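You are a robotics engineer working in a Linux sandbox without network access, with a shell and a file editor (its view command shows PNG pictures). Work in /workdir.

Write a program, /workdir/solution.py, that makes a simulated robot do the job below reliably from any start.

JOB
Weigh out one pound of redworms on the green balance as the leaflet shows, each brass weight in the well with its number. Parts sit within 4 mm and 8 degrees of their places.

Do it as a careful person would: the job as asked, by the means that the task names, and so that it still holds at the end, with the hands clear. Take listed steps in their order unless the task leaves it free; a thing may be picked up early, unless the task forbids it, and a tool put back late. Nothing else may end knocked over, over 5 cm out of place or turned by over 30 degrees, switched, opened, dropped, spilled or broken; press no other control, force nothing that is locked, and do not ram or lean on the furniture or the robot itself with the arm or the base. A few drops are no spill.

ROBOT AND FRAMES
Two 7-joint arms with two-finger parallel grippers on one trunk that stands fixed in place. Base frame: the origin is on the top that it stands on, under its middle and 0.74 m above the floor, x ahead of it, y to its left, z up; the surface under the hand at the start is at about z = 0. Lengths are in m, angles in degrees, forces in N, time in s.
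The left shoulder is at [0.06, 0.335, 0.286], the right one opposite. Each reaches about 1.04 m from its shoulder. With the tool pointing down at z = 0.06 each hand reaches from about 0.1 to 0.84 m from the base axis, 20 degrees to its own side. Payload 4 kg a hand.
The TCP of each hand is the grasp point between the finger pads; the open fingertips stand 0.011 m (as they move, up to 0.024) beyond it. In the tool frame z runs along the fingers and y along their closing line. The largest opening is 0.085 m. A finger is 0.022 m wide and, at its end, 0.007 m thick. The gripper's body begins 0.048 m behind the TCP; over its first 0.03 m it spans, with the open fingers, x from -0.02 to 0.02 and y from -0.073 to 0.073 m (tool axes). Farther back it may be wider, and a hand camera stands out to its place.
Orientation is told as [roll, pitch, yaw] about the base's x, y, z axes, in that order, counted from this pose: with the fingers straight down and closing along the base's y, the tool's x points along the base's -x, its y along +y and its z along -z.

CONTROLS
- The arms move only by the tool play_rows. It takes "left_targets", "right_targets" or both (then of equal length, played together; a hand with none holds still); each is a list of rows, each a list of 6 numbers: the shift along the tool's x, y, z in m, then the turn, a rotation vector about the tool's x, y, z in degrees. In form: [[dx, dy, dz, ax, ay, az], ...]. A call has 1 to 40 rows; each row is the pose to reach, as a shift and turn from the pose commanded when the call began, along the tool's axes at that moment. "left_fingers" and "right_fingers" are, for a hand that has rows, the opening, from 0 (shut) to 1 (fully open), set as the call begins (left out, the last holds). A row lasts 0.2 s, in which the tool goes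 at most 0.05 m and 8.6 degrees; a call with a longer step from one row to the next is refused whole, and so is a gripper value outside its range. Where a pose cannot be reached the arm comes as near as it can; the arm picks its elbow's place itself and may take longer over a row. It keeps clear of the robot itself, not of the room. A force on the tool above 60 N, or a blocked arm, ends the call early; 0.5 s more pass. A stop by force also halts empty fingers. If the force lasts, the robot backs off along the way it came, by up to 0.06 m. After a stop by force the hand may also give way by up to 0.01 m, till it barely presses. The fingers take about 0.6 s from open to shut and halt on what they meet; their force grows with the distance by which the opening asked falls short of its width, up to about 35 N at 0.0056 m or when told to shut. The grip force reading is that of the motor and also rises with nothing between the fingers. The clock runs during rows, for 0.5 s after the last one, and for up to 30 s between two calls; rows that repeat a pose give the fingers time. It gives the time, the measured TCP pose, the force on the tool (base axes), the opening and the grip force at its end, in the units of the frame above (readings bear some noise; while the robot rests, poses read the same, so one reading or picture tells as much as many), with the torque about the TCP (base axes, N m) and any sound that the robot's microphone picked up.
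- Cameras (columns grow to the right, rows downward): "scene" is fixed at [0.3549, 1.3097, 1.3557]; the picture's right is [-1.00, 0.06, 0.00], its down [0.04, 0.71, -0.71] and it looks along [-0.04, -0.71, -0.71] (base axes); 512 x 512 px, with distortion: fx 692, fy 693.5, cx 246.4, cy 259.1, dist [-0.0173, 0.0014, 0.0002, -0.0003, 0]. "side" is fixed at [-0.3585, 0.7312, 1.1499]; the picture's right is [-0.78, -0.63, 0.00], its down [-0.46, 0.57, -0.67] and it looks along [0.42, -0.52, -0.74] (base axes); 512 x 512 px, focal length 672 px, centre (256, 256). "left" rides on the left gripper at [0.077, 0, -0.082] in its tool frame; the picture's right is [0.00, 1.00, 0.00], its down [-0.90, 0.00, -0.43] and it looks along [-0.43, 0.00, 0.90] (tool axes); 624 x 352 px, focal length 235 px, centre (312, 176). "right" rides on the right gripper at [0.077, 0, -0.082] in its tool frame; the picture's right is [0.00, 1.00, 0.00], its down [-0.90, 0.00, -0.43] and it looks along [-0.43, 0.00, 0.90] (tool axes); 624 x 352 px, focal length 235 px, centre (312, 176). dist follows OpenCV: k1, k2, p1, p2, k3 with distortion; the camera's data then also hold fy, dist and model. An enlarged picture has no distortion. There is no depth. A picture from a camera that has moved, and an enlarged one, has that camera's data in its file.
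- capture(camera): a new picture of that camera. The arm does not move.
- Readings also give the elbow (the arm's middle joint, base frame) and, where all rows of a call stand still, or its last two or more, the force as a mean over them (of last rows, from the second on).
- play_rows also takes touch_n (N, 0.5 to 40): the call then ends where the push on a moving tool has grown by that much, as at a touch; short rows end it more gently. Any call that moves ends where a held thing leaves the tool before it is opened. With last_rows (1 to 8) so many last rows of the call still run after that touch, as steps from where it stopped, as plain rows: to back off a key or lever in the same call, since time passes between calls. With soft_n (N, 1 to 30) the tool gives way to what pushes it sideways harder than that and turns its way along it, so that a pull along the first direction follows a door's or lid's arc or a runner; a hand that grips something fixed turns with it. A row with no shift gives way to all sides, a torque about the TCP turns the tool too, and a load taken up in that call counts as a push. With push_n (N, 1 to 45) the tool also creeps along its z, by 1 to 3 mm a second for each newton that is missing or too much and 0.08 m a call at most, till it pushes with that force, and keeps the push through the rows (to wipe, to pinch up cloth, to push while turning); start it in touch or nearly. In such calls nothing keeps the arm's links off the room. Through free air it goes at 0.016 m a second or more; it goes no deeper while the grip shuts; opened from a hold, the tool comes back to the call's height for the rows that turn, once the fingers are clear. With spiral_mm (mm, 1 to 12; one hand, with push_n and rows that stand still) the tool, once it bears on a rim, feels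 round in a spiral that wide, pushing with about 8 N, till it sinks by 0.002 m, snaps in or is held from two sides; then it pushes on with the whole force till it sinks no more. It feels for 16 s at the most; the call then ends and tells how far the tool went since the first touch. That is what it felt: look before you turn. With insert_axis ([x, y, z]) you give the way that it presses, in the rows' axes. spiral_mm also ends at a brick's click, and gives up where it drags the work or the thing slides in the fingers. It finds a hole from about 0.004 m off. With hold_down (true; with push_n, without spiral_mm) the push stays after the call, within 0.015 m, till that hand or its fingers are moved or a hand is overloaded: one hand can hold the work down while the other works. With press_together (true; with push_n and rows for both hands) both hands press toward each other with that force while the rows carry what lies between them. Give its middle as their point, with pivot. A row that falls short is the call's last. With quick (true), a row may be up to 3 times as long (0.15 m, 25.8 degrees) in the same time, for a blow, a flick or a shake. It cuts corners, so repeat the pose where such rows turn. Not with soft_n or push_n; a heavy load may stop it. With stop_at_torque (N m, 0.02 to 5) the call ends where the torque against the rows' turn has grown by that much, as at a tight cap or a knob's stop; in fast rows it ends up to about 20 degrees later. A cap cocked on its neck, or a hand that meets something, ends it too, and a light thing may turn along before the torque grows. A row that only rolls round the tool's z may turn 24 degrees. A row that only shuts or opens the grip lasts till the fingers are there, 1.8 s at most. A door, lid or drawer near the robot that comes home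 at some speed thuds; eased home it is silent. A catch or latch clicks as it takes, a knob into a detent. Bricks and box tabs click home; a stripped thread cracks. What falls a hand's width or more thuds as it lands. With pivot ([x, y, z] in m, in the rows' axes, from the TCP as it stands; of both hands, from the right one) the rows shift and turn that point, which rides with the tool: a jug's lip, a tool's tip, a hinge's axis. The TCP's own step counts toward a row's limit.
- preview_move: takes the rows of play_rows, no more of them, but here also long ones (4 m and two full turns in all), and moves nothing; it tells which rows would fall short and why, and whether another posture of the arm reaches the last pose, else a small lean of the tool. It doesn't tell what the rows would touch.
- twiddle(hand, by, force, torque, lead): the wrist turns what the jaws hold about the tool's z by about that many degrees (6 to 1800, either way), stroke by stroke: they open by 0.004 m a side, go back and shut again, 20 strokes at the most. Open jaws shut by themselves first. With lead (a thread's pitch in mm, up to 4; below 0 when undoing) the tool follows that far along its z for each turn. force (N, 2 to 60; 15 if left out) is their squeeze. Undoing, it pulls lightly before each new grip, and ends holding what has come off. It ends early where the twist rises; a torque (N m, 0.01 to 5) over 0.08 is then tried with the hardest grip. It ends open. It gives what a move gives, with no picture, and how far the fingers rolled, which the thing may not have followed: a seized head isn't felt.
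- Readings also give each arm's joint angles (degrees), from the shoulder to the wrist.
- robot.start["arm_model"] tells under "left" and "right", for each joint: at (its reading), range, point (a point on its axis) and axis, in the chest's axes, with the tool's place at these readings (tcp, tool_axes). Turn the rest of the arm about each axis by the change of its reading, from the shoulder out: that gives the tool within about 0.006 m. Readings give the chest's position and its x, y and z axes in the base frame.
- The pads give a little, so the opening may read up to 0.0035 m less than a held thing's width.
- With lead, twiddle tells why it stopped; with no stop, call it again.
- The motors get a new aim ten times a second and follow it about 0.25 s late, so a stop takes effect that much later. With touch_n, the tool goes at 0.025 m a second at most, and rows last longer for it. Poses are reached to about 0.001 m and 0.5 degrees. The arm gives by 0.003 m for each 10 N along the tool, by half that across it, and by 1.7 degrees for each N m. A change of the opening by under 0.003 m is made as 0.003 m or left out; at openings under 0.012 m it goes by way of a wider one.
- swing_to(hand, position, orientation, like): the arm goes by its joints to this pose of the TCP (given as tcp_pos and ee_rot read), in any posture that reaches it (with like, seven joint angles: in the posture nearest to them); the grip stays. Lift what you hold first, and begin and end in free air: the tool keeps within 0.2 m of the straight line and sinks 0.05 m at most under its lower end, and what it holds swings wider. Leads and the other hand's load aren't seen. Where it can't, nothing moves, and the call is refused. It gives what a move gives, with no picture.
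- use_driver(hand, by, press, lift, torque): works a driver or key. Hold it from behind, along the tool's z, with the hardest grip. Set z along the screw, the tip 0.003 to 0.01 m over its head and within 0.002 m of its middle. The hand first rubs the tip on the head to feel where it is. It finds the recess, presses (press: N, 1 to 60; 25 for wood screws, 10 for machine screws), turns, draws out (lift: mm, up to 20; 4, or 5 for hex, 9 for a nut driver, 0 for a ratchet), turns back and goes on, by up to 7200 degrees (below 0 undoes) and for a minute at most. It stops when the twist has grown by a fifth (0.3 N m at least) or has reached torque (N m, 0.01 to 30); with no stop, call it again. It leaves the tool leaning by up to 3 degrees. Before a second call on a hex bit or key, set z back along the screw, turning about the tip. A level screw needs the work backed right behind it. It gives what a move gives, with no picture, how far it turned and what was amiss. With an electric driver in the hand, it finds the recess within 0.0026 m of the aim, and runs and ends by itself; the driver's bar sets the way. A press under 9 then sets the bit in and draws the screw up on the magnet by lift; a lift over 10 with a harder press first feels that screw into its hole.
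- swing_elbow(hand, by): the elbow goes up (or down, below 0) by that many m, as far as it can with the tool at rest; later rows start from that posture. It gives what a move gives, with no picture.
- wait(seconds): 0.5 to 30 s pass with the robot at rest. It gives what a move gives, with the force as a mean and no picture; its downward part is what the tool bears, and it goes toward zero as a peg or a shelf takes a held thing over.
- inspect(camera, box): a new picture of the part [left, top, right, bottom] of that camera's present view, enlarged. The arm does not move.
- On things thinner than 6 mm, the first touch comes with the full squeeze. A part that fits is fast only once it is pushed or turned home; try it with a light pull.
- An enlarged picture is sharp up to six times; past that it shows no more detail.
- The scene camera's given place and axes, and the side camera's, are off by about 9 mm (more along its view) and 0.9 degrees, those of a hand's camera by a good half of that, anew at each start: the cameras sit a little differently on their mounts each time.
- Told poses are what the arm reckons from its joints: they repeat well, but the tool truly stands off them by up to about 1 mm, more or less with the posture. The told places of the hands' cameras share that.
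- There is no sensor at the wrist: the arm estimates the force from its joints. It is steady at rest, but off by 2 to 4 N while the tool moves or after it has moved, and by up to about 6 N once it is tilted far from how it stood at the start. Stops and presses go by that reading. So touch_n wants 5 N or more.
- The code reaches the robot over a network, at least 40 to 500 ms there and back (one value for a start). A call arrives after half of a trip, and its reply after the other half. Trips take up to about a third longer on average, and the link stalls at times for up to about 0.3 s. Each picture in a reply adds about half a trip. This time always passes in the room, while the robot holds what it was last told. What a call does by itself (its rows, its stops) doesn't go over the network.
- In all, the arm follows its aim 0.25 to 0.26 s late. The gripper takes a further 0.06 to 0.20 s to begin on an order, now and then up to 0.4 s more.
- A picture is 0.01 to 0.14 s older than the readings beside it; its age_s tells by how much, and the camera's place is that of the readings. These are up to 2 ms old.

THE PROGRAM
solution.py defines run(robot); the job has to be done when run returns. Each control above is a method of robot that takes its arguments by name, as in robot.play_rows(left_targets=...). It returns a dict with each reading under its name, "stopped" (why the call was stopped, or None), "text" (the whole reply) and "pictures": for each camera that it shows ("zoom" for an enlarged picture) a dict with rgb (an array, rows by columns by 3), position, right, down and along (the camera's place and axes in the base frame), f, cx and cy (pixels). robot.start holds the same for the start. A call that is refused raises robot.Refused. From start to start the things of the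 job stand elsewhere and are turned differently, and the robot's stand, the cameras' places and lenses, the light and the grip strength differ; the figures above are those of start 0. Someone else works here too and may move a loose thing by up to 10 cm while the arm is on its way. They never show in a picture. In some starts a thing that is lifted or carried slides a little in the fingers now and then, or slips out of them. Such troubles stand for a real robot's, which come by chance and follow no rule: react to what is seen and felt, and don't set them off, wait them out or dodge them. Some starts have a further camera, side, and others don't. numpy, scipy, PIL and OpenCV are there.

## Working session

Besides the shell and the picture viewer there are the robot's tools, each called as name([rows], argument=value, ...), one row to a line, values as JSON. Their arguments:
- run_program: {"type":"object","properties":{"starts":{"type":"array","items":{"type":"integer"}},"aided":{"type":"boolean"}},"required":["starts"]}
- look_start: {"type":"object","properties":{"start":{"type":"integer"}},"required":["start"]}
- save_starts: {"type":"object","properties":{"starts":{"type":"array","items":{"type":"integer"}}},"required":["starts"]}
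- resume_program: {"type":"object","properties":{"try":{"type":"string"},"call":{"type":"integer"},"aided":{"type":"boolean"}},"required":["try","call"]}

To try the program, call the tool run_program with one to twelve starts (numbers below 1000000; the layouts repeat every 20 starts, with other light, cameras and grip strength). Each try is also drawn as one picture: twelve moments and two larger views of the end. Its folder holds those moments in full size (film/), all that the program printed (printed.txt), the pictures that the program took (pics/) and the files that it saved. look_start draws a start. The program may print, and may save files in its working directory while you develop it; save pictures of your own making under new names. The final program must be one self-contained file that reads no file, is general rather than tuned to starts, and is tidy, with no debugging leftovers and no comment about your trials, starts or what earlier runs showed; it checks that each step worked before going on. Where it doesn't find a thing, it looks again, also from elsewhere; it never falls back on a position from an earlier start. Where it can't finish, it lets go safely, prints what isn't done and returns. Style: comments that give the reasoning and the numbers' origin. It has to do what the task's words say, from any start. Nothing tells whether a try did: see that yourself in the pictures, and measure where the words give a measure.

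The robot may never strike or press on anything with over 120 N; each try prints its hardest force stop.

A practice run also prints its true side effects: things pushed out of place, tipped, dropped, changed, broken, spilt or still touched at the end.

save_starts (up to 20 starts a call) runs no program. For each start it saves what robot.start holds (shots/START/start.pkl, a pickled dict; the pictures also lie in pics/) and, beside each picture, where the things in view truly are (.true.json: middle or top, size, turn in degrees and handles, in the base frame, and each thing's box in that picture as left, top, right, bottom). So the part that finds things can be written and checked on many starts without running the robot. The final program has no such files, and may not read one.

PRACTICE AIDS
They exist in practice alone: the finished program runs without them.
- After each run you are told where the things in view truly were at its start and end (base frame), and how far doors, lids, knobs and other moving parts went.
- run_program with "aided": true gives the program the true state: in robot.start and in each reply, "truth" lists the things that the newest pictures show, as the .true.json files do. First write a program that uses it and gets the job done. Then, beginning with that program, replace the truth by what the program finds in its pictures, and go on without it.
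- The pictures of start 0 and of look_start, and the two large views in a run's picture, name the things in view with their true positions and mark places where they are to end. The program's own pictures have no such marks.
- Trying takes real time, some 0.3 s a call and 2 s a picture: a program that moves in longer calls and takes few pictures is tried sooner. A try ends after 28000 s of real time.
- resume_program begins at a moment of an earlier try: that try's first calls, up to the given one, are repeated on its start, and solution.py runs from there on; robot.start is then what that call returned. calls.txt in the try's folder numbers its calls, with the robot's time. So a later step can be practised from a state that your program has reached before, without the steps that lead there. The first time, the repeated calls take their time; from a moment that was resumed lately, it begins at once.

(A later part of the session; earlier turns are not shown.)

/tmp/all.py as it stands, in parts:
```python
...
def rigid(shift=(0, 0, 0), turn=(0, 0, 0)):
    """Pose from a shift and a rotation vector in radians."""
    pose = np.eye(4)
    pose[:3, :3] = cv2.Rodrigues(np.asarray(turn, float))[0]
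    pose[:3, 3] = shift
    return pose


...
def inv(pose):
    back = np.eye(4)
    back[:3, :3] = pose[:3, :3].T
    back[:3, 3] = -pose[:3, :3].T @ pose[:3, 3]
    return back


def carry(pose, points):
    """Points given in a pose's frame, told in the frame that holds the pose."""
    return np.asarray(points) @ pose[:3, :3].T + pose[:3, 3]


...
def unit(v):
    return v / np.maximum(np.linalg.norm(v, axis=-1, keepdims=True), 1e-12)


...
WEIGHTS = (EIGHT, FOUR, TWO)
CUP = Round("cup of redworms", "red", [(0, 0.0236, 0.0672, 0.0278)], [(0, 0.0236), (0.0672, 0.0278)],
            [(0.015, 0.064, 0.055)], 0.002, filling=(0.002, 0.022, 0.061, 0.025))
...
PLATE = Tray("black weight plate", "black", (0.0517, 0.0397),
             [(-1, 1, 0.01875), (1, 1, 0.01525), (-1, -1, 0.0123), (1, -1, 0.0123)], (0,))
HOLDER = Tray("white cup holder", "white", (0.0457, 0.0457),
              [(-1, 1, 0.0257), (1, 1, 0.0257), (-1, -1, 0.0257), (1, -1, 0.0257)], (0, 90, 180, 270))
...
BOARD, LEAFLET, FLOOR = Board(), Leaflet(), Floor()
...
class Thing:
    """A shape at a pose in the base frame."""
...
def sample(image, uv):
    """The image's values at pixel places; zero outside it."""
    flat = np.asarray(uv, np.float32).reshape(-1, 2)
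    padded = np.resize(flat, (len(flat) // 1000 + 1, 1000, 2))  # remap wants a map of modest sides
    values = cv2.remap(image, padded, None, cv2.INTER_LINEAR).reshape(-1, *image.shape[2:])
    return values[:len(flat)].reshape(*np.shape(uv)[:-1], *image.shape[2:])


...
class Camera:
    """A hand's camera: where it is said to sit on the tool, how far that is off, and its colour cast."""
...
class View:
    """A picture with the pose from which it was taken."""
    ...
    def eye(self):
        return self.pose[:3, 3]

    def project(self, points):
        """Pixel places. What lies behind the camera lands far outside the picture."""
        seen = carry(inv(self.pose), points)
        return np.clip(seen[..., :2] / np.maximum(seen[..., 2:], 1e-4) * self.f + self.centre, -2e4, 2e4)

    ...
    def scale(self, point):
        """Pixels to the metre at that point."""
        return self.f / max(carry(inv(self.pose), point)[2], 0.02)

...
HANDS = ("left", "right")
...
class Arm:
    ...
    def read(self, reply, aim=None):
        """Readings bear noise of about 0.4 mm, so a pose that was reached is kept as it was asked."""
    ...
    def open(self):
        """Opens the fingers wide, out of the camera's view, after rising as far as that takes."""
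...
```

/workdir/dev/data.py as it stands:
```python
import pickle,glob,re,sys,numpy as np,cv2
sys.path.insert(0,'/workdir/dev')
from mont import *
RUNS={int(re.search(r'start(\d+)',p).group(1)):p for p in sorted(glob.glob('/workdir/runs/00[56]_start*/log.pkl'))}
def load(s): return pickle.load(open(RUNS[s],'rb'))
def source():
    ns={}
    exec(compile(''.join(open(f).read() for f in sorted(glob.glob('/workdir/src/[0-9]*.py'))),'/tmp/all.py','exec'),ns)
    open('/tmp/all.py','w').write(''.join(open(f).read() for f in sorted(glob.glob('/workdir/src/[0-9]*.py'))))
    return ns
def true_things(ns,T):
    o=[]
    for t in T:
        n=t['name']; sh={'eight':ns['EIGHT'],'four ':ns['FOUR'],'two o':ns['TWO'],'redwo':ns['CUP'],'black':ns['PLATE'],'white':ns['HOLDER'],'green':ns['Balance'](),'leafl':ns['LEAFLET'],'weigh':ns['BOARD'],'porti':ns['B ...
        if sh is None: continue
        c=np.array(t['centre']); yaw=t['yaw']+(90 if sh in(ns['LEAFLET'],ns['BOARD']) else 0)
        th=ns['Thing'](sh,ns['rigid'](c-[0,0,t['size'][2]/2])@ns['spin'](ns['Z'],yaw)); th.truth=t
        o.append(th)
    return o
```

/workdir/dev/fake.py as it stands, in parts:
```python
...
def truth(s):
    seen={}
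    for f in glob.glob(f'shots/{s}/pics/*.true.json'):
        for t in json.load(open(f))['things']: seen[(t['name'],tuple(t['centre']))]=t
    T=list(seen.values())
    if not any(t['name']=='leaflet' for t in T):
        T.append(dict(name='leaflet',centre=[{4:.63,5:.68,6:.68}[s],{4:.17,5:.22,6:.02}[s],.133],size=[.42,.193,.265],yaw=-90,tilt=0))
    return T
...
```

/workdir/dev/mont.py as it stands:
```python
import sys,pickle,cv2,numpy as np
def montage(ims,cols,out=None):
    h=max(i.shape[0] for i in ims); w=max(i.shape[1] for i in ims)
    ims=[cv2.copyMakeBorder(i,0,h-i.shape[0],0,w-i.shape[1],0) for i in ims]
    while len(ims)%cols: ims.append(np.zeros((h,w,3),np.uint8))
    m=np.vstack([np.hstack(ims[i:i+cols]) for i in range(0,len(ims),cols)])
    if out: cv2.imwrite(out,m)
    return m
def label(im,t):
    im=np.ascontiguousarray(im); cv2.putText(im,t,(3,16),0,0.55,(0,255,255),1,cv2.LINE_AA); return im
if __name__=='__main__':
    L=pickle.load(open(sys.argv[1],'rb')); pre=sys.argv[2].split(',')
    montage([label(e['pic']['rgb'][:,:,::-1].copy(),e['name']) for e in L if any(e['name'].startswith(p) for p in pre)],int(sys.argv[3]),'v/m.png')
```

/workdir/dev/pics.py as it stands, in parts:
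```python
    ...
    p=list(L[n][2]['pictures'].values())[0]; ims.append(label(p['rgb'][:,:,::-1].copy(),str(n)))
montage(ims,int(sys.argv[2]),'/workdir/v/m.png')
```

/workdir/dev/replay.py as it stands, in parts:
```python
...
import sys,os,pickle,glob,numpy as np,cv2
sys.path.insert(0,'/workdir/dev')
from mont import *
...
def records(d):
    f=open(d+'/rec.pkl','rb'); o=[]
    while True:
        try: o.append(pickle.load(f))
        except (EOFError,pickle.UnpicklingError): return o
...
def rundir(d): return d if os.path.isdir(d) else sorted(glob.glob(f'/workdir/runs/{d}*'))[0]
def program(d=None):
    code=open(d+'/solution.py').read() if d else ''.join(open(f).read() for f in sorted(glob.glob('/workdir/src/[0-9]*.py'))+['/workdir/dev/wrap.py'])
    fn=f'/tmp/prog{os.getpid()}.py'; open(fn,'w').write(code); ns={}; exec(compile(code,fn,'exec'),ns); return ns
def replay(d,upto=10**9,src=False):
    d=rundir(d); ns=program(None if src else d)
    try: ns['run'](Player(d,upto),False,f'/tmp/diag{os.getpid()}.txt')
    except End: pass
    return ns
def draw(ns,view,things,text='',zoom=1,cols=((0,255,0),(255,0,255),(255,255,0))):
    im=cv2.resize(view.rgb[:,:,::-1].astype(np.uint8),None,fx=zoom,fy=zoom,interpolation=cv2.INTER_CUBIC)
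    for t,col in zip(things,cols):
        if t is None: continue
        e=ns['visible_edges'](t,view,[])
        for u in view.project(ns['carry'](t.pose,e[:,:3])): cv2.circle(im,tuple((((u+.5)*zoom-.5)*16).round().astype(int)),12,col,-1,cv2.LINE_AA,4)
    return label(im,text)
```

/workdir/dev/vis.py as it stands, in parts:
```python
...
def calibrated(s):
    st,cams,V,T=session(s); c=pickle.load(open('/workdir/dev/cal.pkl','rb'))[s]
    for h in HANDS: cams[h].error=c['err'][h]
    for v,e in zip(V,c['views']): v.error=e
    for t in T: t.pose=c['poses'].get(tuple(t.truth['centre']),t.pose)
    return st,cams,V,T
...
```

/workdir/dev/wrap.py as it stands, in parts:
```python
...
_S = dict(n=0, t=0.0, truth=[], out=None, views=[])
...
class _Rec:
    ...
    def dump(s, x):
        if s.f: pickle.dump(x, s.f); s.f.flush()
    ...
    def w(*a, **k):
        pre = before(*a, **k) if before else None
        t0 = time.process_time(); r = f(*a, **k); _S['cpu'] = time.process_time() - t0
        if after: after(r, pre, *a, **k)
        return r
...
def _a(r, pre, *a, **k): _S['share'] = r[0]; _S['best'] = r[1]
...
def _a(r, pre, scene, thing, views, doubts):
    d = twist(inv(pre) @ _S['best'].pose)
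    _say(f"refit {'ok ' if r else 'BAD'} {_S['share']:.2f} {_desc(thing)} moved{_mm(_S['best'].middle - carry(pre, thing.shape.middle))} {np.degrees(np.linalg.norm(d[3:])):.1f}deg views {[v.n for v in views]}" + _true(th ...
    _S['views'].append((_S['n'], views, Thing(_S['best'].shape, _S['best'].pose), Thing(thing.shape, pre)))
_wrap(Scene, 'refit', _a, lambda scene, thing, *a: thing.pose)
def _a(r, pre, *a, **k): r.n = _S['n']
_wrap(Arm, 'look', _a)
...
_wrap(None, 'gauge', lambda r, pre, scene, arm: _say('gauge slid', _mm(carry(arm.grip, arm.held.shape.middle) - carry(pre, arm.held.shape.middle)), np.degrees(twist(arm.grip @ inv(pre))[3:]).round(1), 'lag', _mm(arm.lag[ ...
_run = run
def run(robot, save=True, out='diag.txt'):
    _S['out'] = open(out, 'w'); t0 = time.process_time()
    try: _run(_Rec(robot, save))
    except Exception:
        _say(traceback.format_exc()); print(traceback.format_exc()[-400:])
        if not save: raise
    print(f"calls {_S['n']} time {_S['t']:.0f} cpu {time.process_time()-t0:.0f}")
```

View /workdir/runs/007_start7/film.png

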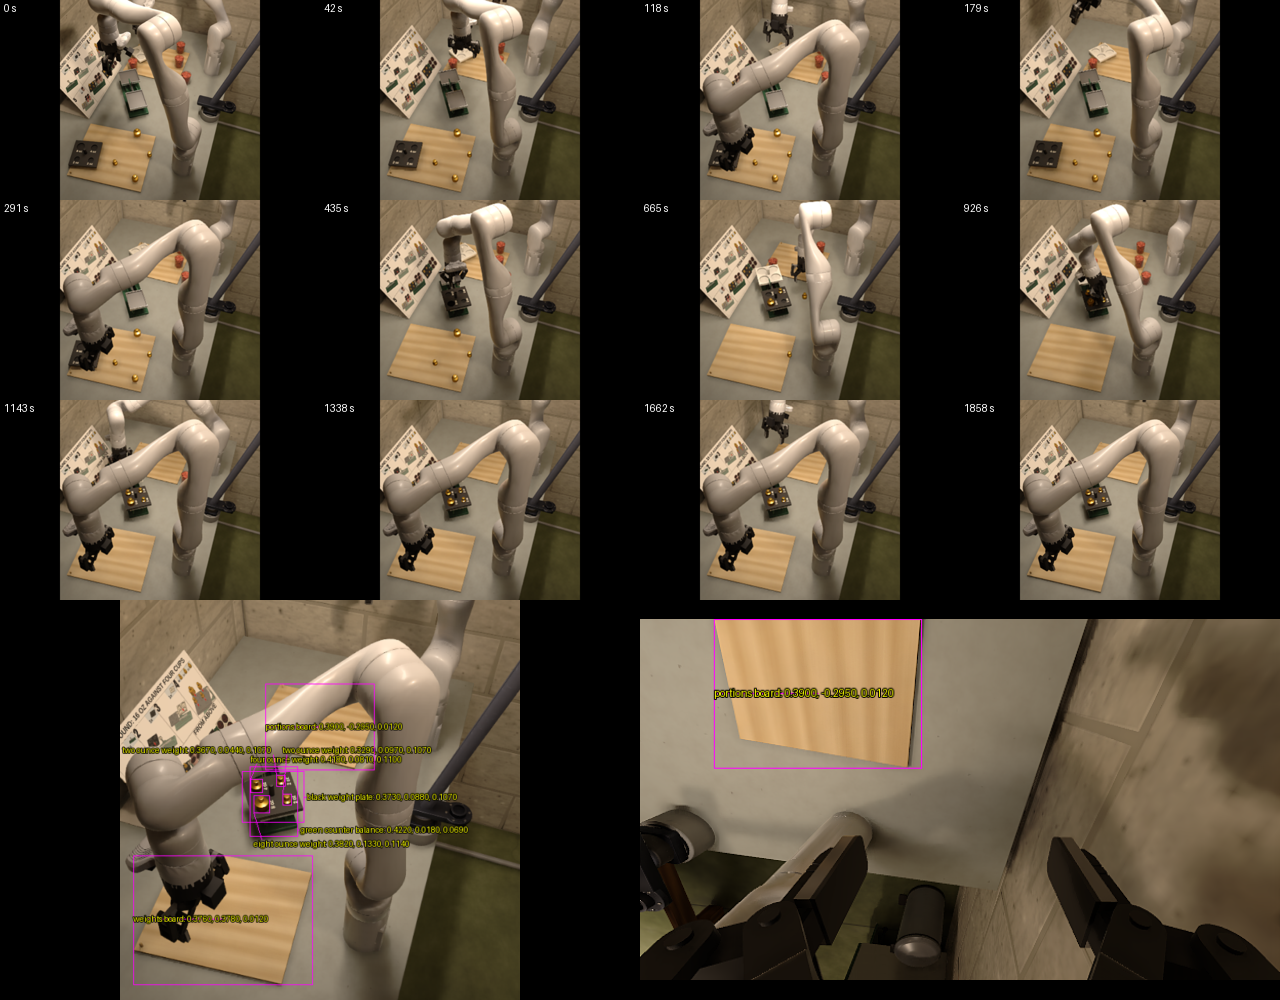

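```bash
cd /workdir; sed -n '/^\[432/,/^\[519/p' runs/007_start7/diag.txt | grep -v "gauge slid\|fingers\|white cup" | sed 's/the force on the tool changed.*/TOUCH/; s/refit ok //' | cut -c1-170; cat > /tmp/r1.py <<'EOF'
import sys; sys.path.insert(0,'/workdir/dev')
from replay import *
import time
t=time.time()
ns=replay('007_start7')
V=ns['_S']['views']
out=[]
for n,views,best,pre in V:
    out.append((n,[dict(n=v.n,pose=v.pose,width=None) for v in views],best.shape.name,best.pose,None if pre is None else pre.pose))
pickle.dump(dict(fits=out,cams={a.name:(a.camera.error,a.camera.cast) for a in ns['_S']['scene'].arms}),open('/workdir/runs/007_start7/fits.pkl','wb'))
ims=[draw(ns,views[0],[best],str(n)) for n,views,best,pre in V if best.shape.name.startswith('cup') and n in (411,441,445,447,450,455,477,498,718)]
montage(ims,3,'/workdir/v/m.png'); print(time.time()-t)
EOF
OMP_NUM_THREADS=1 python /tmp/r1.py
```

```text
< truncated: earlier output is in /tmp/bash_jobs.1000/4acc63de6c7f/stdout >
69.2) F [0.5, 1.8, -0.7] w 0.0552 g 23.1
[469 1140.0s]  0.53 cup of re at(516.0,-60.0,144.5) tilt 0.4 yaw 110.0 moved(0.2,-0.1,1.3) 0.1deg views [469] | err(-2.0,0.0,0.5) true tilt 9 yaw -59.0
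[471 1143.0s]    rows right 7 {'touch_n': 7} tcp (515.0,-58.2,153.1) F [2.8, 1.0, 1.5] w 0.0552 g 22.8
[472 1143.0s]  0.56 cup of re at(515.7,-59.1,127.2) tilt 2.7 yaw 109.8 moved(0.0,1.4,-1.3) 2.7deg views [472] | err(-2.3,1.9,-0.8) true tilt 9 yaw -59.0
[474 1147.6s]    rows right 9 {} tcp (512.3,-55.3,222.1) F [1.0, -0.9, -0.1] w 0.0627 g 0.0
[477 1149.6s]  0.64 cup of re at(516.7,-59.2,133.3) tilt 3.0 yaw 110.1 moved(0.6,0.1,5.6) 0.8deg views [477] | err(-0.3,0.8,2.3) true tilt 11 yaw -62.0
[477 1149.6s] SETBACK the cup of redworms does not sit right [] @ ['carry_out']
[477 1149.6s] PLAN (0s) right cup of re at(516.7,-59.2,133.3) tilt 3.0 yaw 110.1 cost 0.39 hold lean 0 z 58 w 55 open 69 final True goal(515.8,-60.6,95.8)
[481 1153.6s]  0.62 cup of re at(516.0,-57.1,130.7) tilt 3.7 yaw 110.7 moved(-0.7,2.1,-2.5) 1.1deg views [481] | err(-1.0,2.9,-0.3) true tilt 11 yaw -62.0
[483 1159.6s]    rows right 8 {'touch_n': 7} tcp (515.0,-57.1,154.3) F [1.1, 0.3, 0.8] w 0.0689 g 0.0
[485 1164.5s]    rows right 11 {} tcp (513.4,-60.4,239.5) F [2.1, 0.5, -1.3] w 0.0563 g 22.3
[486 1164.5s]  0.60 cup of re at(515.8,-64.5,215.9) tilt 3.2 yaw 110.2 moved(2.7,-3.9,0.8) 0.7deg views [486] | err(0.8,-1.5,-0.1) true tilt 11 yaw -62.0
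[488 1166.2s]  0.63 cup of re at(514.4,-62.1,208.6) tilt 1.1 yaw 110.3 moved(-0.9,-0.1,-0.4) 1.3deg views [488] | err(-0.6,-1.1,-0.4) true tilt 12 yaw -62.0
[489 1169.9s]    rows right 6 {'touch_n': 7} tcp (514.0,-55.5,166.8) F [0.7, 0.4, -1.7] w 0.056 g 22.1
[490 1169.9s]  0.51 cup of re at(515.2,-60.5,143.9) tilt 0.6 yaw 110.4 moved(0.1,0.1,1.4) 0.8deg views [490] | err(-0.8,-1.5,0.9) true tilt 12 yaw -63.0
[492 1172.9s]    rows right 7 {'touch_n': 7} tcp (514.7,-55.0,150.9) F [1.0, -0.6, 2.8] w 0.056 g 22.1
[493 1172.9s]  0.53 cup of re at(516.1,-59.1,128.1) tilt 1.4 yaw 110.0 moved(-0.2,0.6,-0.5) 1.4deg views [493] | err(0.1,-1.1,1.1) true tilt 12 yaw -63.0
[495 1177.5s]    rows right 9 {} tcp (512.4,-55.8,219.8) F [0.8, -0.2, -0.7] w 0.0633 g 0.2
[498 1179.5s]  0.58 cup of re at(514.2,-57.4,132.0) tilt 3.0 yaw 109.9 moved(-1.9,2.0,3.2) 1.4deg views [498] | err(-1.8,0.6,1.0) true tilt 10 yaw -64.0
[498 1179.5s] SETBACK the cup of redworms does not sit right [] @ ['carry_out']
[498 1179.5s] PLAN (0s) right cup of re at(514.2,-57.4,132.0) tilt 3.0 yaw 109.9 cost 0.38 hold lean 0 z 58 w 55 open 69 final True goal(515.7,-60.7,95.9)
[502 1183.6s]  0.60 cup of re at(514.4,-57.4,130.2) tilt 1.1 yaw 110.1 moved(0.3,0.1,-1.7) 4.1deg views [502] | err(-1.6,0.6,-0.8) true tilt 10 yaw -64.0
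[504 1189.5s]    rows right 8 {'touch_n': 7} tcp (514.3,-55.0,154.1) F [0.1, -0.6, 0.7] w 0.0692 g 0.0
[506 1194.3s]    rows right 11 {} tcp (513.9,-54.3,239.9) F [1.4, -0.4, -2.6] w 0.0549 g 22.4
[507 1194.3s]  0.62 cup of re at(514.2,-57.2,214.3) tilt 3.2 yaw 110.2 moved(0.7,-1.3,-0.9) 2.1deg views [507] | err(-1.8,-0.2,-1.7) true tilt 11 yaw -64.0
[509 1196.2s]  0.65 cup of re at(515.7,-62.6,210.1) tilt 0.6 yaw 110.1 moved(1.0,-0.2,0.9) 1.0deg views [509] | err(-0.3,0.4,0.1) true tilt 8 yaw -64.0
[510 1200.1s]    rows right 6 {'touch_n': 7} tcp (515.7,-58.1,166.7) F [1.4, 0.2, -0.8] w 0.0549 g 22.4
[511 1200.1s]  0.53 cup of re at(515.5,-60.8,142.1) tilt 1.7 yaw 110.1 moved(-0.4,-0.0,-0.1) 1.5deg views [511] | err(-1.5,0.2,-0.9) true tilt 8 yaw -64.0
[513 1203.3s]    rows right 6 {'touch_n': 7} tcp (514.6,-57.1,153.1) F [0.1, 0.9, 2.1] w 0.0549 g 22.7
[514 1203.3s]  0.56 cup of re at(515.3,-59.6,129.2) tilt 0.4 yaw 109.7 moved(0.4,0.1,0.3) 0.6deg views [514] | err(-0.7,0.4,0.2) true tilt 9 yaw -65.0
[516 1208.1s]    rows right 9 {} tcp (514.8,-58.0,222.1) F [1.0, -0.5, -0.6] w 0.0619 g 0.1
[519 1210.1s]  0.61 cup of re at(514.6,-59.1,132.2) tilt 0.9 yaw 109.6 moved(-0.5,0.8,2.5) 0.7deg views [519] | err(-1.4,-0.1,1.2) true tilt 11 yaw -67.0
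Still running in the background as job /tmp/bash_jobs.1000/4acc63de6c7f (pid 3503).
```

View /workdir/v/m.png

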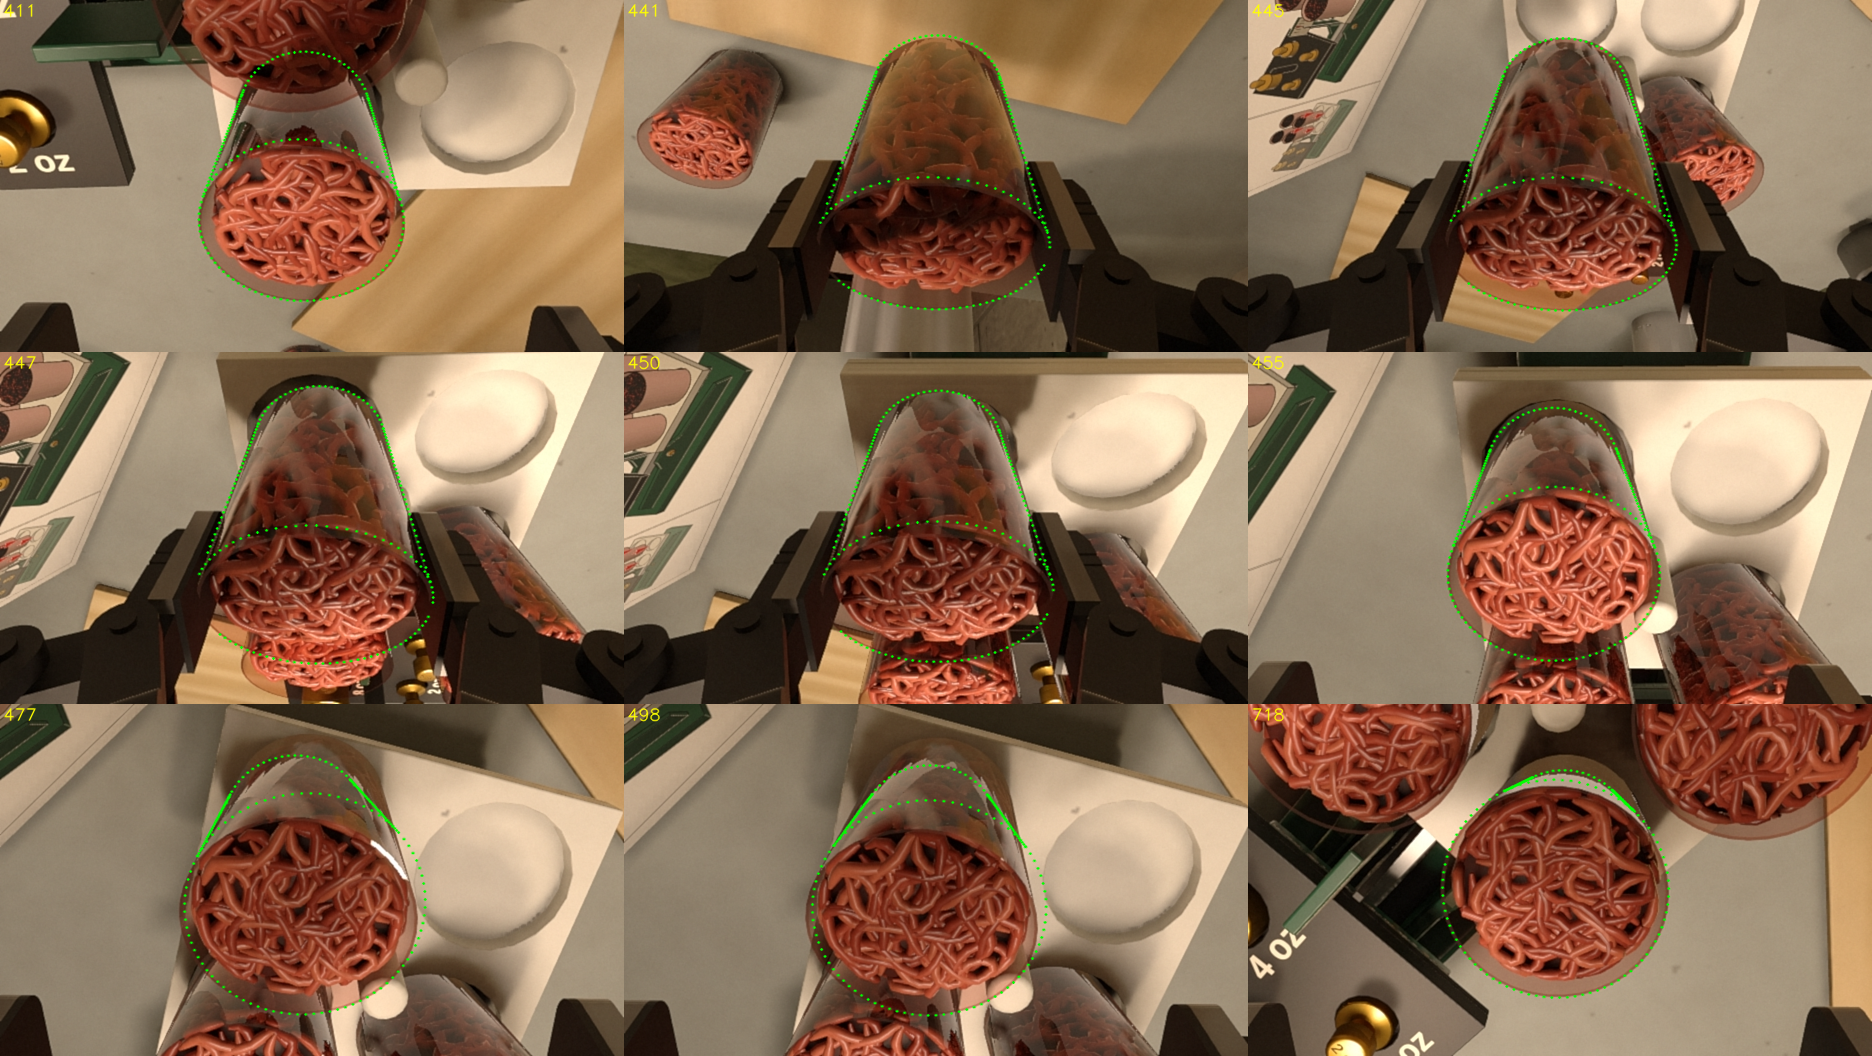

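```bash
cd /workdir; sed -n '/^\[432/,/^\[469/p' runs/007_start7/diag.txt | grep -v "gauge slid\|white cup" | sed 's/the force on the tool changed.*/TOUCH/; s/refit ok //' | cut -c1-170; tail -2 /tmp/bash_jobs.1000/4acc63de6c7f/stdout
```

```text
[432 1072.7s]  0.61 cup of re at(424.9,-46.3,132.1) tilt 3.1 yaw -160.5 moved(-1.7,-1.6,3.1) 5.4deg views [432] | err(-2.1,-1.3,1.1) true tilt 10 yaw -99.0
[432 1072.7s] PLAN (0s) right cup of re at(254.8,-300.8,42.6) tilt 0.0 yaw 0.0 cost 0.95 hold lean 15 z 59 w 55 open 69 final True goal(515.8,-60.1,95.6)
[436 1085.1s]  0.83 cup of re at(255.4,-299.8,43.2) tilt 0.4 yaw 0.3 moved(0.6,1.0,0.6) 0.5deg views [436] | err(1.4,-0.8,2.2) true tilt 0 yaw 4.0
[437 1087.4s]    rows right 5 {'right_fingers': 0.812} tcp (272.3,-296.1,135.0) F [-0.1, 2.2, 0.1] w 0.0692 g 0.0
[438 1090.8s]    rows right 7 {'touch_n': 7} tcp (254.5,-297.9,68.4) F [0.6, 2.9, 1.3] w 0.0692 g 0.0
[439 1092.7s]    rows right 5 {'right_fingers': 0.0} tcp (254.7,-298.1,68.7) F [1.1, 2.4, 1.1] w 0.0549 g 22.0
[440 1095.5s]    rows right 11 {} tcp (272.4,-292.4,151.5) F [0.6, 1.4, -2.4] w 0.0549 g 22.8
[441 1095.5s]  0.74 cup of re at(272.8,-293.5,125.0) tilt 1.2 yaw 0.2 moved(0.0,1.0,-0.8) 1.4deg views [441] | err(1.8,-1.5,1.0) true tilt 0 yaw 4.0
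[445 1104.2s]  0.67 cup of re at(514.3,-60.6,208.7) tilt 0.8 yaw -68.8 moved(-0.3,1.4,-0.8) 1.5deg views [445] | err(0.3,-0.6,0.7) true tilt 1 yaw -66.0
[446 1108.0s]    rows right 6 {'touch_n': 7} tcp (515.5,-60.4,169.6) F [2.2, 1.6, -0.9] w 0.0549 g 22.8
[447 1108.0s]  0.58 cup of re at(515.6,-62.6,143.3) tilt 1.2 yaw -70.7 moved(0.0,-1.3,0.8) 1.0deg views [447] | err(0.6,-2.6,1.3) true tilt 2 yaw -68.0
[449 1111.2s]    rows right 7 {'touch_n': 7} tcp (516.0,-58.8,154.8) F [1.3, 0.8, 1.8] w 0.0549 g 22.7
[450 1111.2s]  0.55 cup of re at(516.0,-59.0,127.2) tilt 2.3 yaw -68.7 moved(-0.1,1.4,-0.9) 2.3deg views [450] | err(-0.0,-1.0,0.2) true tilt 2 yaw -67.0
[451 1113.5s]    rows right 5 {'right_fingers': 0.729} tcp (515.0,-58.8,153.5) F [1.9, 1.2, 0.1] w 0.0616 g 0.0
[452 1115.9s]    rows right 9 {} tcp (523.5,-72.6,222.2) F [2.1, -0.5, -0.6] w 0.0616 g 0.0
[453 1117.7s]    rows right 5 {'right_fingers': 1.0} tcp (523.5,-72.5,221.9) F [2.2, -0.7, -0.6] w 0.0851 g 0.1
[455 1117.7s]  0.68 cup of re at(515.0,-58.3,127.8) tilt 4.3 yaw -69.2 moved(-1.0,1.0,0.2) 2.4deg views [455] | err(-0.0,-0.3,0.8) true tilt 0 yaw -66.0
[455 1117.7s] SETBACK the cup of redworms does not sit right [] @ ['carry_out']
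[455 1117.7s] PLAN (0s) right cup of re at(514.8,-57.7,127.8) tilt 4.3 yaw 102.4 cost 0.41 hold lean 0 z 58 w 55 open 69 final True goal(515.7,-60.6,95.5)
[459 1122.2s]  0.67 cup of re at(513.0,-57.1,127.9) tilt 5.5 yaw 102.0 moved(-1.8,0.6,0.1) 2.4deg views [459] | err(-2.0,0.9,0.9) true tilt 0 yaw -66.0
[460 1124.5s]    rows right 5 {'right_fingers': 0.812} tcp (516.6,-65.2,221.5) F [1.2, 0.1, 0.4] w 0.0692 g 0.1
[461 1128.0s]    rows right 7 {'touch_n': 7} tcp (515.7,-57.6,151.9) F [1.1, 1.3, 0.9] w 0.0692 g 0.1
[462 1129.8s]    rows right 5 {'right_fingers': 0.0} tcp (515.6,-57.7,152.3) F [1.3, 1.1, 1.1] w 0.0552 g 23.0
[463 1132.5s]    rows right 11 {} tcp (519.9,-63.2,236.8) F [1.7, 1.9, -1.8] w 0.0552 g 23.1
[464 1132.5s]  0.61 cup of re at(517.0,-60.9,210.6) tilt 6.7 yaw 103.0 moved(-0.4,1.8,-1.8) 1.7deg views [464] | err(-3.0,2.1,-1.4) true tilt 0 yaw -66.0
[467 1136.2s]  0.58 cup of re at(515.4,-62.9,209.0) tilt 2.0 yaw 109.0 moved(0.8,-0.9,0.4) 2.4deg views [467] | err(-1.6,1.1,-1.0) true tilt 7 yaw -60.0
[468 1140.0s]    rows right 6 {'touch_n': 7} tcp (515.7,-57.7,169.2) F [0.5, 1.8, -0.7] w 0.0552 g 23.1
[469 1140.0s]  0.53 cup of re at(516.0,-60.0,144.5) tilt 0.4 yaw 110.0 moved(0.2,-0.1,1.3) 0.1deg views [469] | err(-2.0,0.0,0.5) true tilt 9 yaw -59.0
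calls 759 time 1857 cpu 608
609.402261018753
```

```bash
cd /workdir; cat > /tmp/r2.py <<'EOF'
import sys; sys.path.insert(0,'/workdir/dev')
from replay import *
L=records(rundir('007_start7')); ims=[]
for n in (436,441,455,477):
    p=list(L[n][2]['pictures'].values())[0]; im=p['rgb'][:,140:490,::-1].astype(np.float32)
    im=(255*(im/255)**0.7).astype(np.uint8)
    ims.append(label(cv2.resize(im,None,fx=2,fy=2,interpolation=cv2.INTER_CUBIC),str(n)))
montage(ims,2,'/workdir/v/m.png')
print([t for t in L[436][2]['truth'] if 'redw' in t['name']])
EOF
python /tmp/r2.py
```

```text
[{'name': 'redworm portion', 'centre': [0.48, -0.006, 0.127], 'size': [0.056, 0.056, 0.064], 'yaw': -87.0, 'tilt': 0, 'foot_top_z': [0.095, 0.159]}, {'name': 'redworm portion', 'centre': [0.254, -0.299, 0.041], 'size': [0.056, 0.056, 0.064], 'yaw': 4.0, 'tilt': 0, 'foot_top_z': [0.009, 0.073]}, {'name': 'redworm portion', 'centre': [0.181, -0.188, 0.032], 'size': [0.056, 0.056, 0.064], 'yaw': -149.0, 'tilt': 0, 'foot_top_z': [0.0, 0.064]}, {'name': 'redworm portion', 'centre': [0.427, -0.045, 0.131], 'size': [0.056, 0.056, 0.064], 'yaw': -99.0, 'tilt': 10, 'foot_top_z': [0.092, 0.169]}]
```

View /workdir/v/m.png

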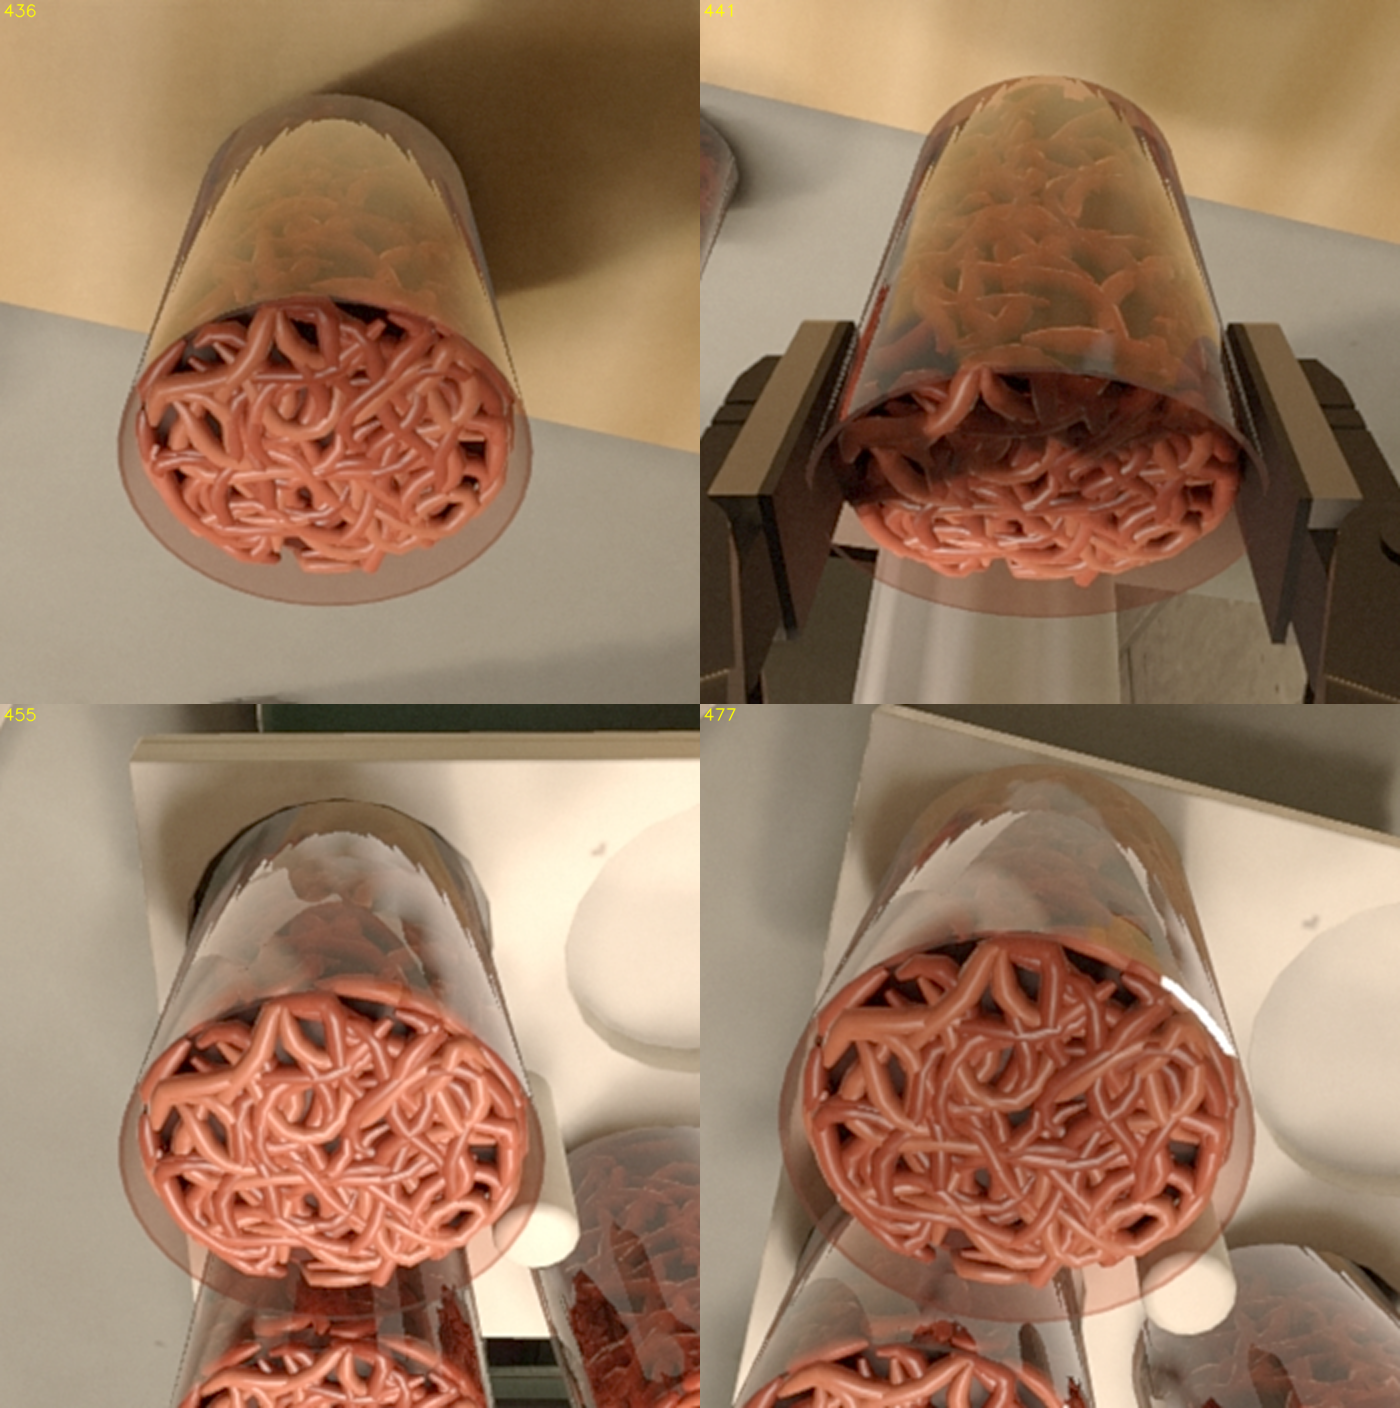

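```bash
cd /workdir; ls -l --time-style=full-iso runs/007_start7/pics | awk '{print $7,$9}' | sed -n '2p;20p;100p;200p;400p;$p'; ls -l --time-style=full-iso runs/007_start*/{rec.pkl,film.png} | awk '{print $5,$7,$9}'; python - <<'EOF'
p='/workdir/dev/wrap.py'; s=open(p).read()
s=s.replace("""    print(f"calls {_S['n']}""","""    if save: _dump('fits.pkl')
    print(f"calls {_S['n']}""")
s=s.replace("_run = run\n","""def _dump(path):
    fits = [(n, [dict(n=v.n, pose=v.pose, width=v.width, hand=v.hand) for v in views], best.shape.name, best.pose, pre and pre.pose) for n, views, best, pre in _S['views']]
    pickle.dump(dict(fits=fits, cams={a.name: (a.camera.error, a.camera.cast) for a in _S['scene'].arms}), open(path, 'wb'))
_run = run
""")
s=s.replace("def _a(r, pre, *a, **k): r.n = _S['n']","def _a(r, pre, arm, *a, **k): r.n, r.width, r.hand = _S['n'], arm.width, arm.name")
open(p,'w').write(s)
EOF
cat > /tmp/r3.py <<'EOF'
import sys; sys.path.insert(0,'/workdir/dev')
from replay import *
ns=replay('007_start13',src=True); ns['_dump']('/workdir/runs/007_start13/fits.pkl')
EOF
(OMP_NUM_THREADS=1 python /tmp/r3.py > /tmp/r3.out 2>&1 &) ; cat dev/tomo2.py | head -40; cat /tmp/t9.py
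```

```text
00:00:00.000000000 000_left.json
00:00:00.000000000 031_right.json
00:00:00.000000000 168_zoom.json
00:00:00.000000000 307_zoom.json
00:00:00.000000000 575_zoom.json
00:00:00.000000000 817_zoom.png
1192834 00:00:00.000000000 runs/007_start13/film.png
99261903 20:37:15.360308308 runs/007_start13/rec.pkl
1021234 00:00:00.000000000 runs/007_start15/film.png
2935806 20:11:58.126453220 runs/007_start15/rec.pkl
1162314 00:00:00.000000000 runs/007_start7/film.png
190237180 21:03:25.359973312 runs/007_start7/rec.pkl
import sys,copy; sys.path.insert(0,'/workdir/dev')
from vis import *
A={}; d=.0001; g=np.arange(-25,26)*d
def add(name,t,v,G,edges,out,nom,k=1):
    sh=copy.copy(t.shape); sh.edges=lambda eye:np.c_[edges,out]
    e=visible_edges(Thing(sh,t.pose),v,[])[::k]
    if not len(e): return
    aa,zz=np.meshgrid(g,g)
    p=e[:,None,None,:3]+aa[None,...,None]*e[:,None,None,6:9]+zz[None,...,None]*Z
    x,ok=response(v,G,carry(t.pose,p),(e[:,3:6]@t.pose[:3,:3].T)[:,None,None])
    r=A.setdefault(name,[0,1e-3,nom]); r[0]=r[0]+x.sum(0); r[1]=r[1]+ok.sum(0)
def outward(e,c):
    o=np.cross(e[:,3:6],Z); return o*np.sign(((e[:,:3]-c)*o).sum(1))[:,None]
def addring(name,t,v,G,r,z,x=0,y=0):
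    e=ring(r,z,r/3,x,y); add(name,t,v,G,e,outward(e,[x,y,0]),(r,z))
def report(cols=6):
    montage([show((e[0]/e[1]).astype('f4'),g+e[2][0],g+e[2][1],k,[e[2]]) for k,e in A.items()],cols,'v/a.png')
if __name__=='__main__':
  for s in RUNS:
    st,cams,V,T=calibrated(s)
    for t in T:
        for v in V:
            if v.name!=t.truth['name'] or t.truth['tilt']>0 or t.shape.round: continue
            G=slope(v); B=Balance
            if isinstance(t.shape,Balance):
                for side,(ix,iy) in B.PANS.items():
                    for n,w,z in(('in',0,B.RIM),('floor',0,B.FLOOR),('out',B.WALL,B.RIM),('under',B.WALL,B.UNDER)):
                        e=oblong(ix+w,iy+w,z,.02,side*.085); add(n,t,v,G,e,outward(e,[side*.085,0,0]),(w,z))
                for z in(0,.013):
                    e=oblong(.135,.052,z,.03); add(f'base{z}',t,v,G,e,outward(e,[0,0,0]),(0,z))
            else:
                for z in(Tray.TOP,Tray.UNDER):
                    e=oblong(.064,.064,z,.02); add(f'{t.shape.colour}{z}',t,v,G,e,outward(e,[0,0,0]),(.064,z))
                for x,y,r in t.shape.wells: addring(f'well{r}',t,v,G,r,Tray.TOP,x,y)
                addring('post'+t.shape.colour,t,v,G,.0067,.0615)
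  report()
import sys; sys.path.insert(0,'/workdir/dev')
from vis import *
rng=np.random.default_rng(0); ims=[]; col=sys.argv[1]; res={}
for s in RUNS:
    st,cams,V,T=calibrated(s); o=f'{s:2}'; t0=time.time()
    for t in T:
        if t.shape.colour!=col: continue
        vs=[v for v in V if v.t and v.t['centre']==t.truth['centre']]
        if len(vs)<2: o+=' noview'; continue
        f,th=identify_round(WEIGHTS if col=='brass' else (CUP,),vs,np.array(t.truth['centre'])+rng.uniform(-.008,.008,3),[],.02 if col=='brass' else .03); res[s,tuple(t.truth['centre'])]=th.pose
        d=(carry(th.pose,[0,0,t.truth['size'][2]/2])-t.truth['centre'])*1e3
        o+=f" | {'' if th.shape is t.shape else 'WRONG'} f{f:.2f} d{d[0]:4.1f}{d[1]:5.1f}{d[2]:5.1f} t{t.truth['tilt']:3}{tilt(th.pose)-t.truth['tilt']:+.1f}"
        if np.linalg.norm(d)>2.8 or abs(tilt(th.pose)-t.truth['tilt'])>3 or f<.65: ims+=[cv2.resize(draw(v,[th],1,f'{s} {f:.2f}'),None,fx=.75,fy=.75) for v in vs]
    print(o,round(time.time()-t0))
pickle.dump(res,open(f'dev/{col}.pkl','wb'))
if ims: montage(ims[:16],4,'v/a.png')
print(len(ims))
```

```bash
cd /workdir; cat > dev/rounds.py <<'EOF'
# dataset of single views of round things with the truth; rounds.py builds it
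import sys,os; sys.path.insert(0,'/workdir/dev')
from vis import *
import replay as RP
SH={s.name:s for s in (*WEIGHTS,CUP,PLATE,HOLDER,BALANCE)}
KEY={'8':'eight','4':'four ','2':'two o','c':'redwo'}
class Cam:
    def __init__(s,cast,told): s.cast=cast; s.error=np.eye(4); s.told=told
def mkview(e):
    p=dict(e['pic']); v=View(Cam(e['cast'],e['told']),p,e['width']); v.error=inv(v.told)@e['pose']; v.told=e['pose']; v.error=np.eye(4); return v
def from_run(d):
    L=RP.records(d); F=pickle.load(open(d+'/fits.pkl','rb')); cams={h:Camera(L[0],h) for h in HANDS}; out=[]; last={}; W={}; w={h:.085 for h in HANDS}
    for n,(name,kw,r) in enumerate(L[1:],1):
        if not isinstance(r,str):
            for h in HANDS: w[h]=r.get(h+'_width',w[h])
        W[n]=dict(w)
    for n,views,name,pose,pre in F['fits']:
        if name[0] not in KEY: continue
        for v in views:
            _,kw,r=L[v['n']]; h=kw['camera']; th=Thing(SH[name],pose)
            T=[t for t in r.get('truth') or [] if t['name'].startswith(KEY[name[0]])]
            if not T: continue
            t=min(T,key=lambda t:np.linalg.norm(t['centre']-th.middle))
            if np.linalg.norm(t['centre']-th.middle)>.012: continue
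            out.append(dict(id=f"{os.path.basename(d)}:{v['n']}",pic=list(r['pictures'].values())[0],pose=v['pose'],width=W[v['n']][h],cast=F['cams'][h][1],told=cams[h].told,name=name,fit=pose,truth=t,others=[o for o in r['truth'] if o is not t],group=(d,n,tuple(t['centre']))))
    return out
def old():
    out=[]
    fits={**pickle.load(open('/workdir/dev/red.pkl','rb')),**pickle.load(open('/workdir/dev/brass.pkl','rb'))}
    for s in RUNS:
        st,cams,V,T=calibrated(s); D=load(s)
        for t in T:
            if not t.shape.round: continue
            for i,(v,e) in enumerate(zip(V,D['log'])):
                k=(s,tuple(t.truth['centre']))
                if v.t and v.t['centre']==t.truth['centre'] and k in fits:
                    out.append(dict(id=f'old{s}:{i}',pic=e['pic'],pose=v.pose,width=e['width'],cast=v.camera.cast,told=v.camera.told,name=t.shape.name,fit=fits[k],truth=t.truth,others=[o.truth for o in T if o is not t],group=k))
    return out
def blockers_of(e):
    return [s for t in true_things(ns,e['others']) if t.shape is not LEAFLET and t.shape is not BOARD for s in t.solids]
if __name__=='__main__':
    D=old()
    for d in sorted(glob.glob('/workdir/runs/*/fits.pkl')): D+=from_run(os.path.dirname(d))
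    pickle.dump([e for e in D if e['name'][0]=='c'],open('/workdir/dev/cups.pkl','wb')); pickle.dump([e for e in D if e['name'][0]!='c'],open('/workdir/dev/weights.pkl','wb'))
    print(len(D),sum(e['name'][0]=='c' for e in D))
EOF
sleep 200; cat /tmp/r3.out; ls runs/*/fits.pkl;  OMP_NUM_THREADS=1 python dev/rounds.py
```

```text
One pound of redworms is weighed out.
calls 397 time 1052 cpu 237
runs/007_start13/fits.pkl
runs/007_start7/fits.pkl
521 279
```

```bash
cd /workdir; cat > /tmp/c1.py <<'EOF'
# mean profiles across the cup's edges at the true upright pose, refined by translation only
import sys; sys.path.insert(0,'/workdir/dev')
from rounds import *
D=[e for e in pickle.load(open('/workdir/dev/cups.pkl','rb')) if e['truth']['tilt']==0]
print(len(D))
rows=[]
for e in D[::9][:24]:
    v=mkview(e); c=np.array(e['truth']['centre'])
    # unrolled strips: rim (all round), foot (near half)
    P=rigid(c-[0,0,.032]); eye=carry(inv(P),v.eye); a0=np.arctan2(eye[1],eye[0]); ims=[]
    for r,z,span in ((.028,.064,np.pi),(.024,0,np.pi/2)):
        a=a0+np.linspace(-span,span,int(130*span)); p=np.c_[r*np.cos(a),r*np.sin(a),z+0*a]
        uv=v.project(carry(P,p)); t=unit(np.gradient(uv,axis=0)); n=t[:,::-1]*[1,-1]; n*=np.sign(((uv-v.project(carry(P,[0,0,z])))*n).sum(1))[:,None]
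        s=np.linspace(.006,-.006,60)*v.scale(c)
        im=sample(v.rgb,uv[None]+s[:,None,None]*n[None]); im[30,::6]=(0,255,0); ims.append(im)
    rows.append(label(np.hstack(ims)[:,:,::-1].astype(np.uint8).copy(),''))
montage(rows,2,'/workdir/v/m.png')
EOF
python /tmp/c1.py
```

```text
171
```

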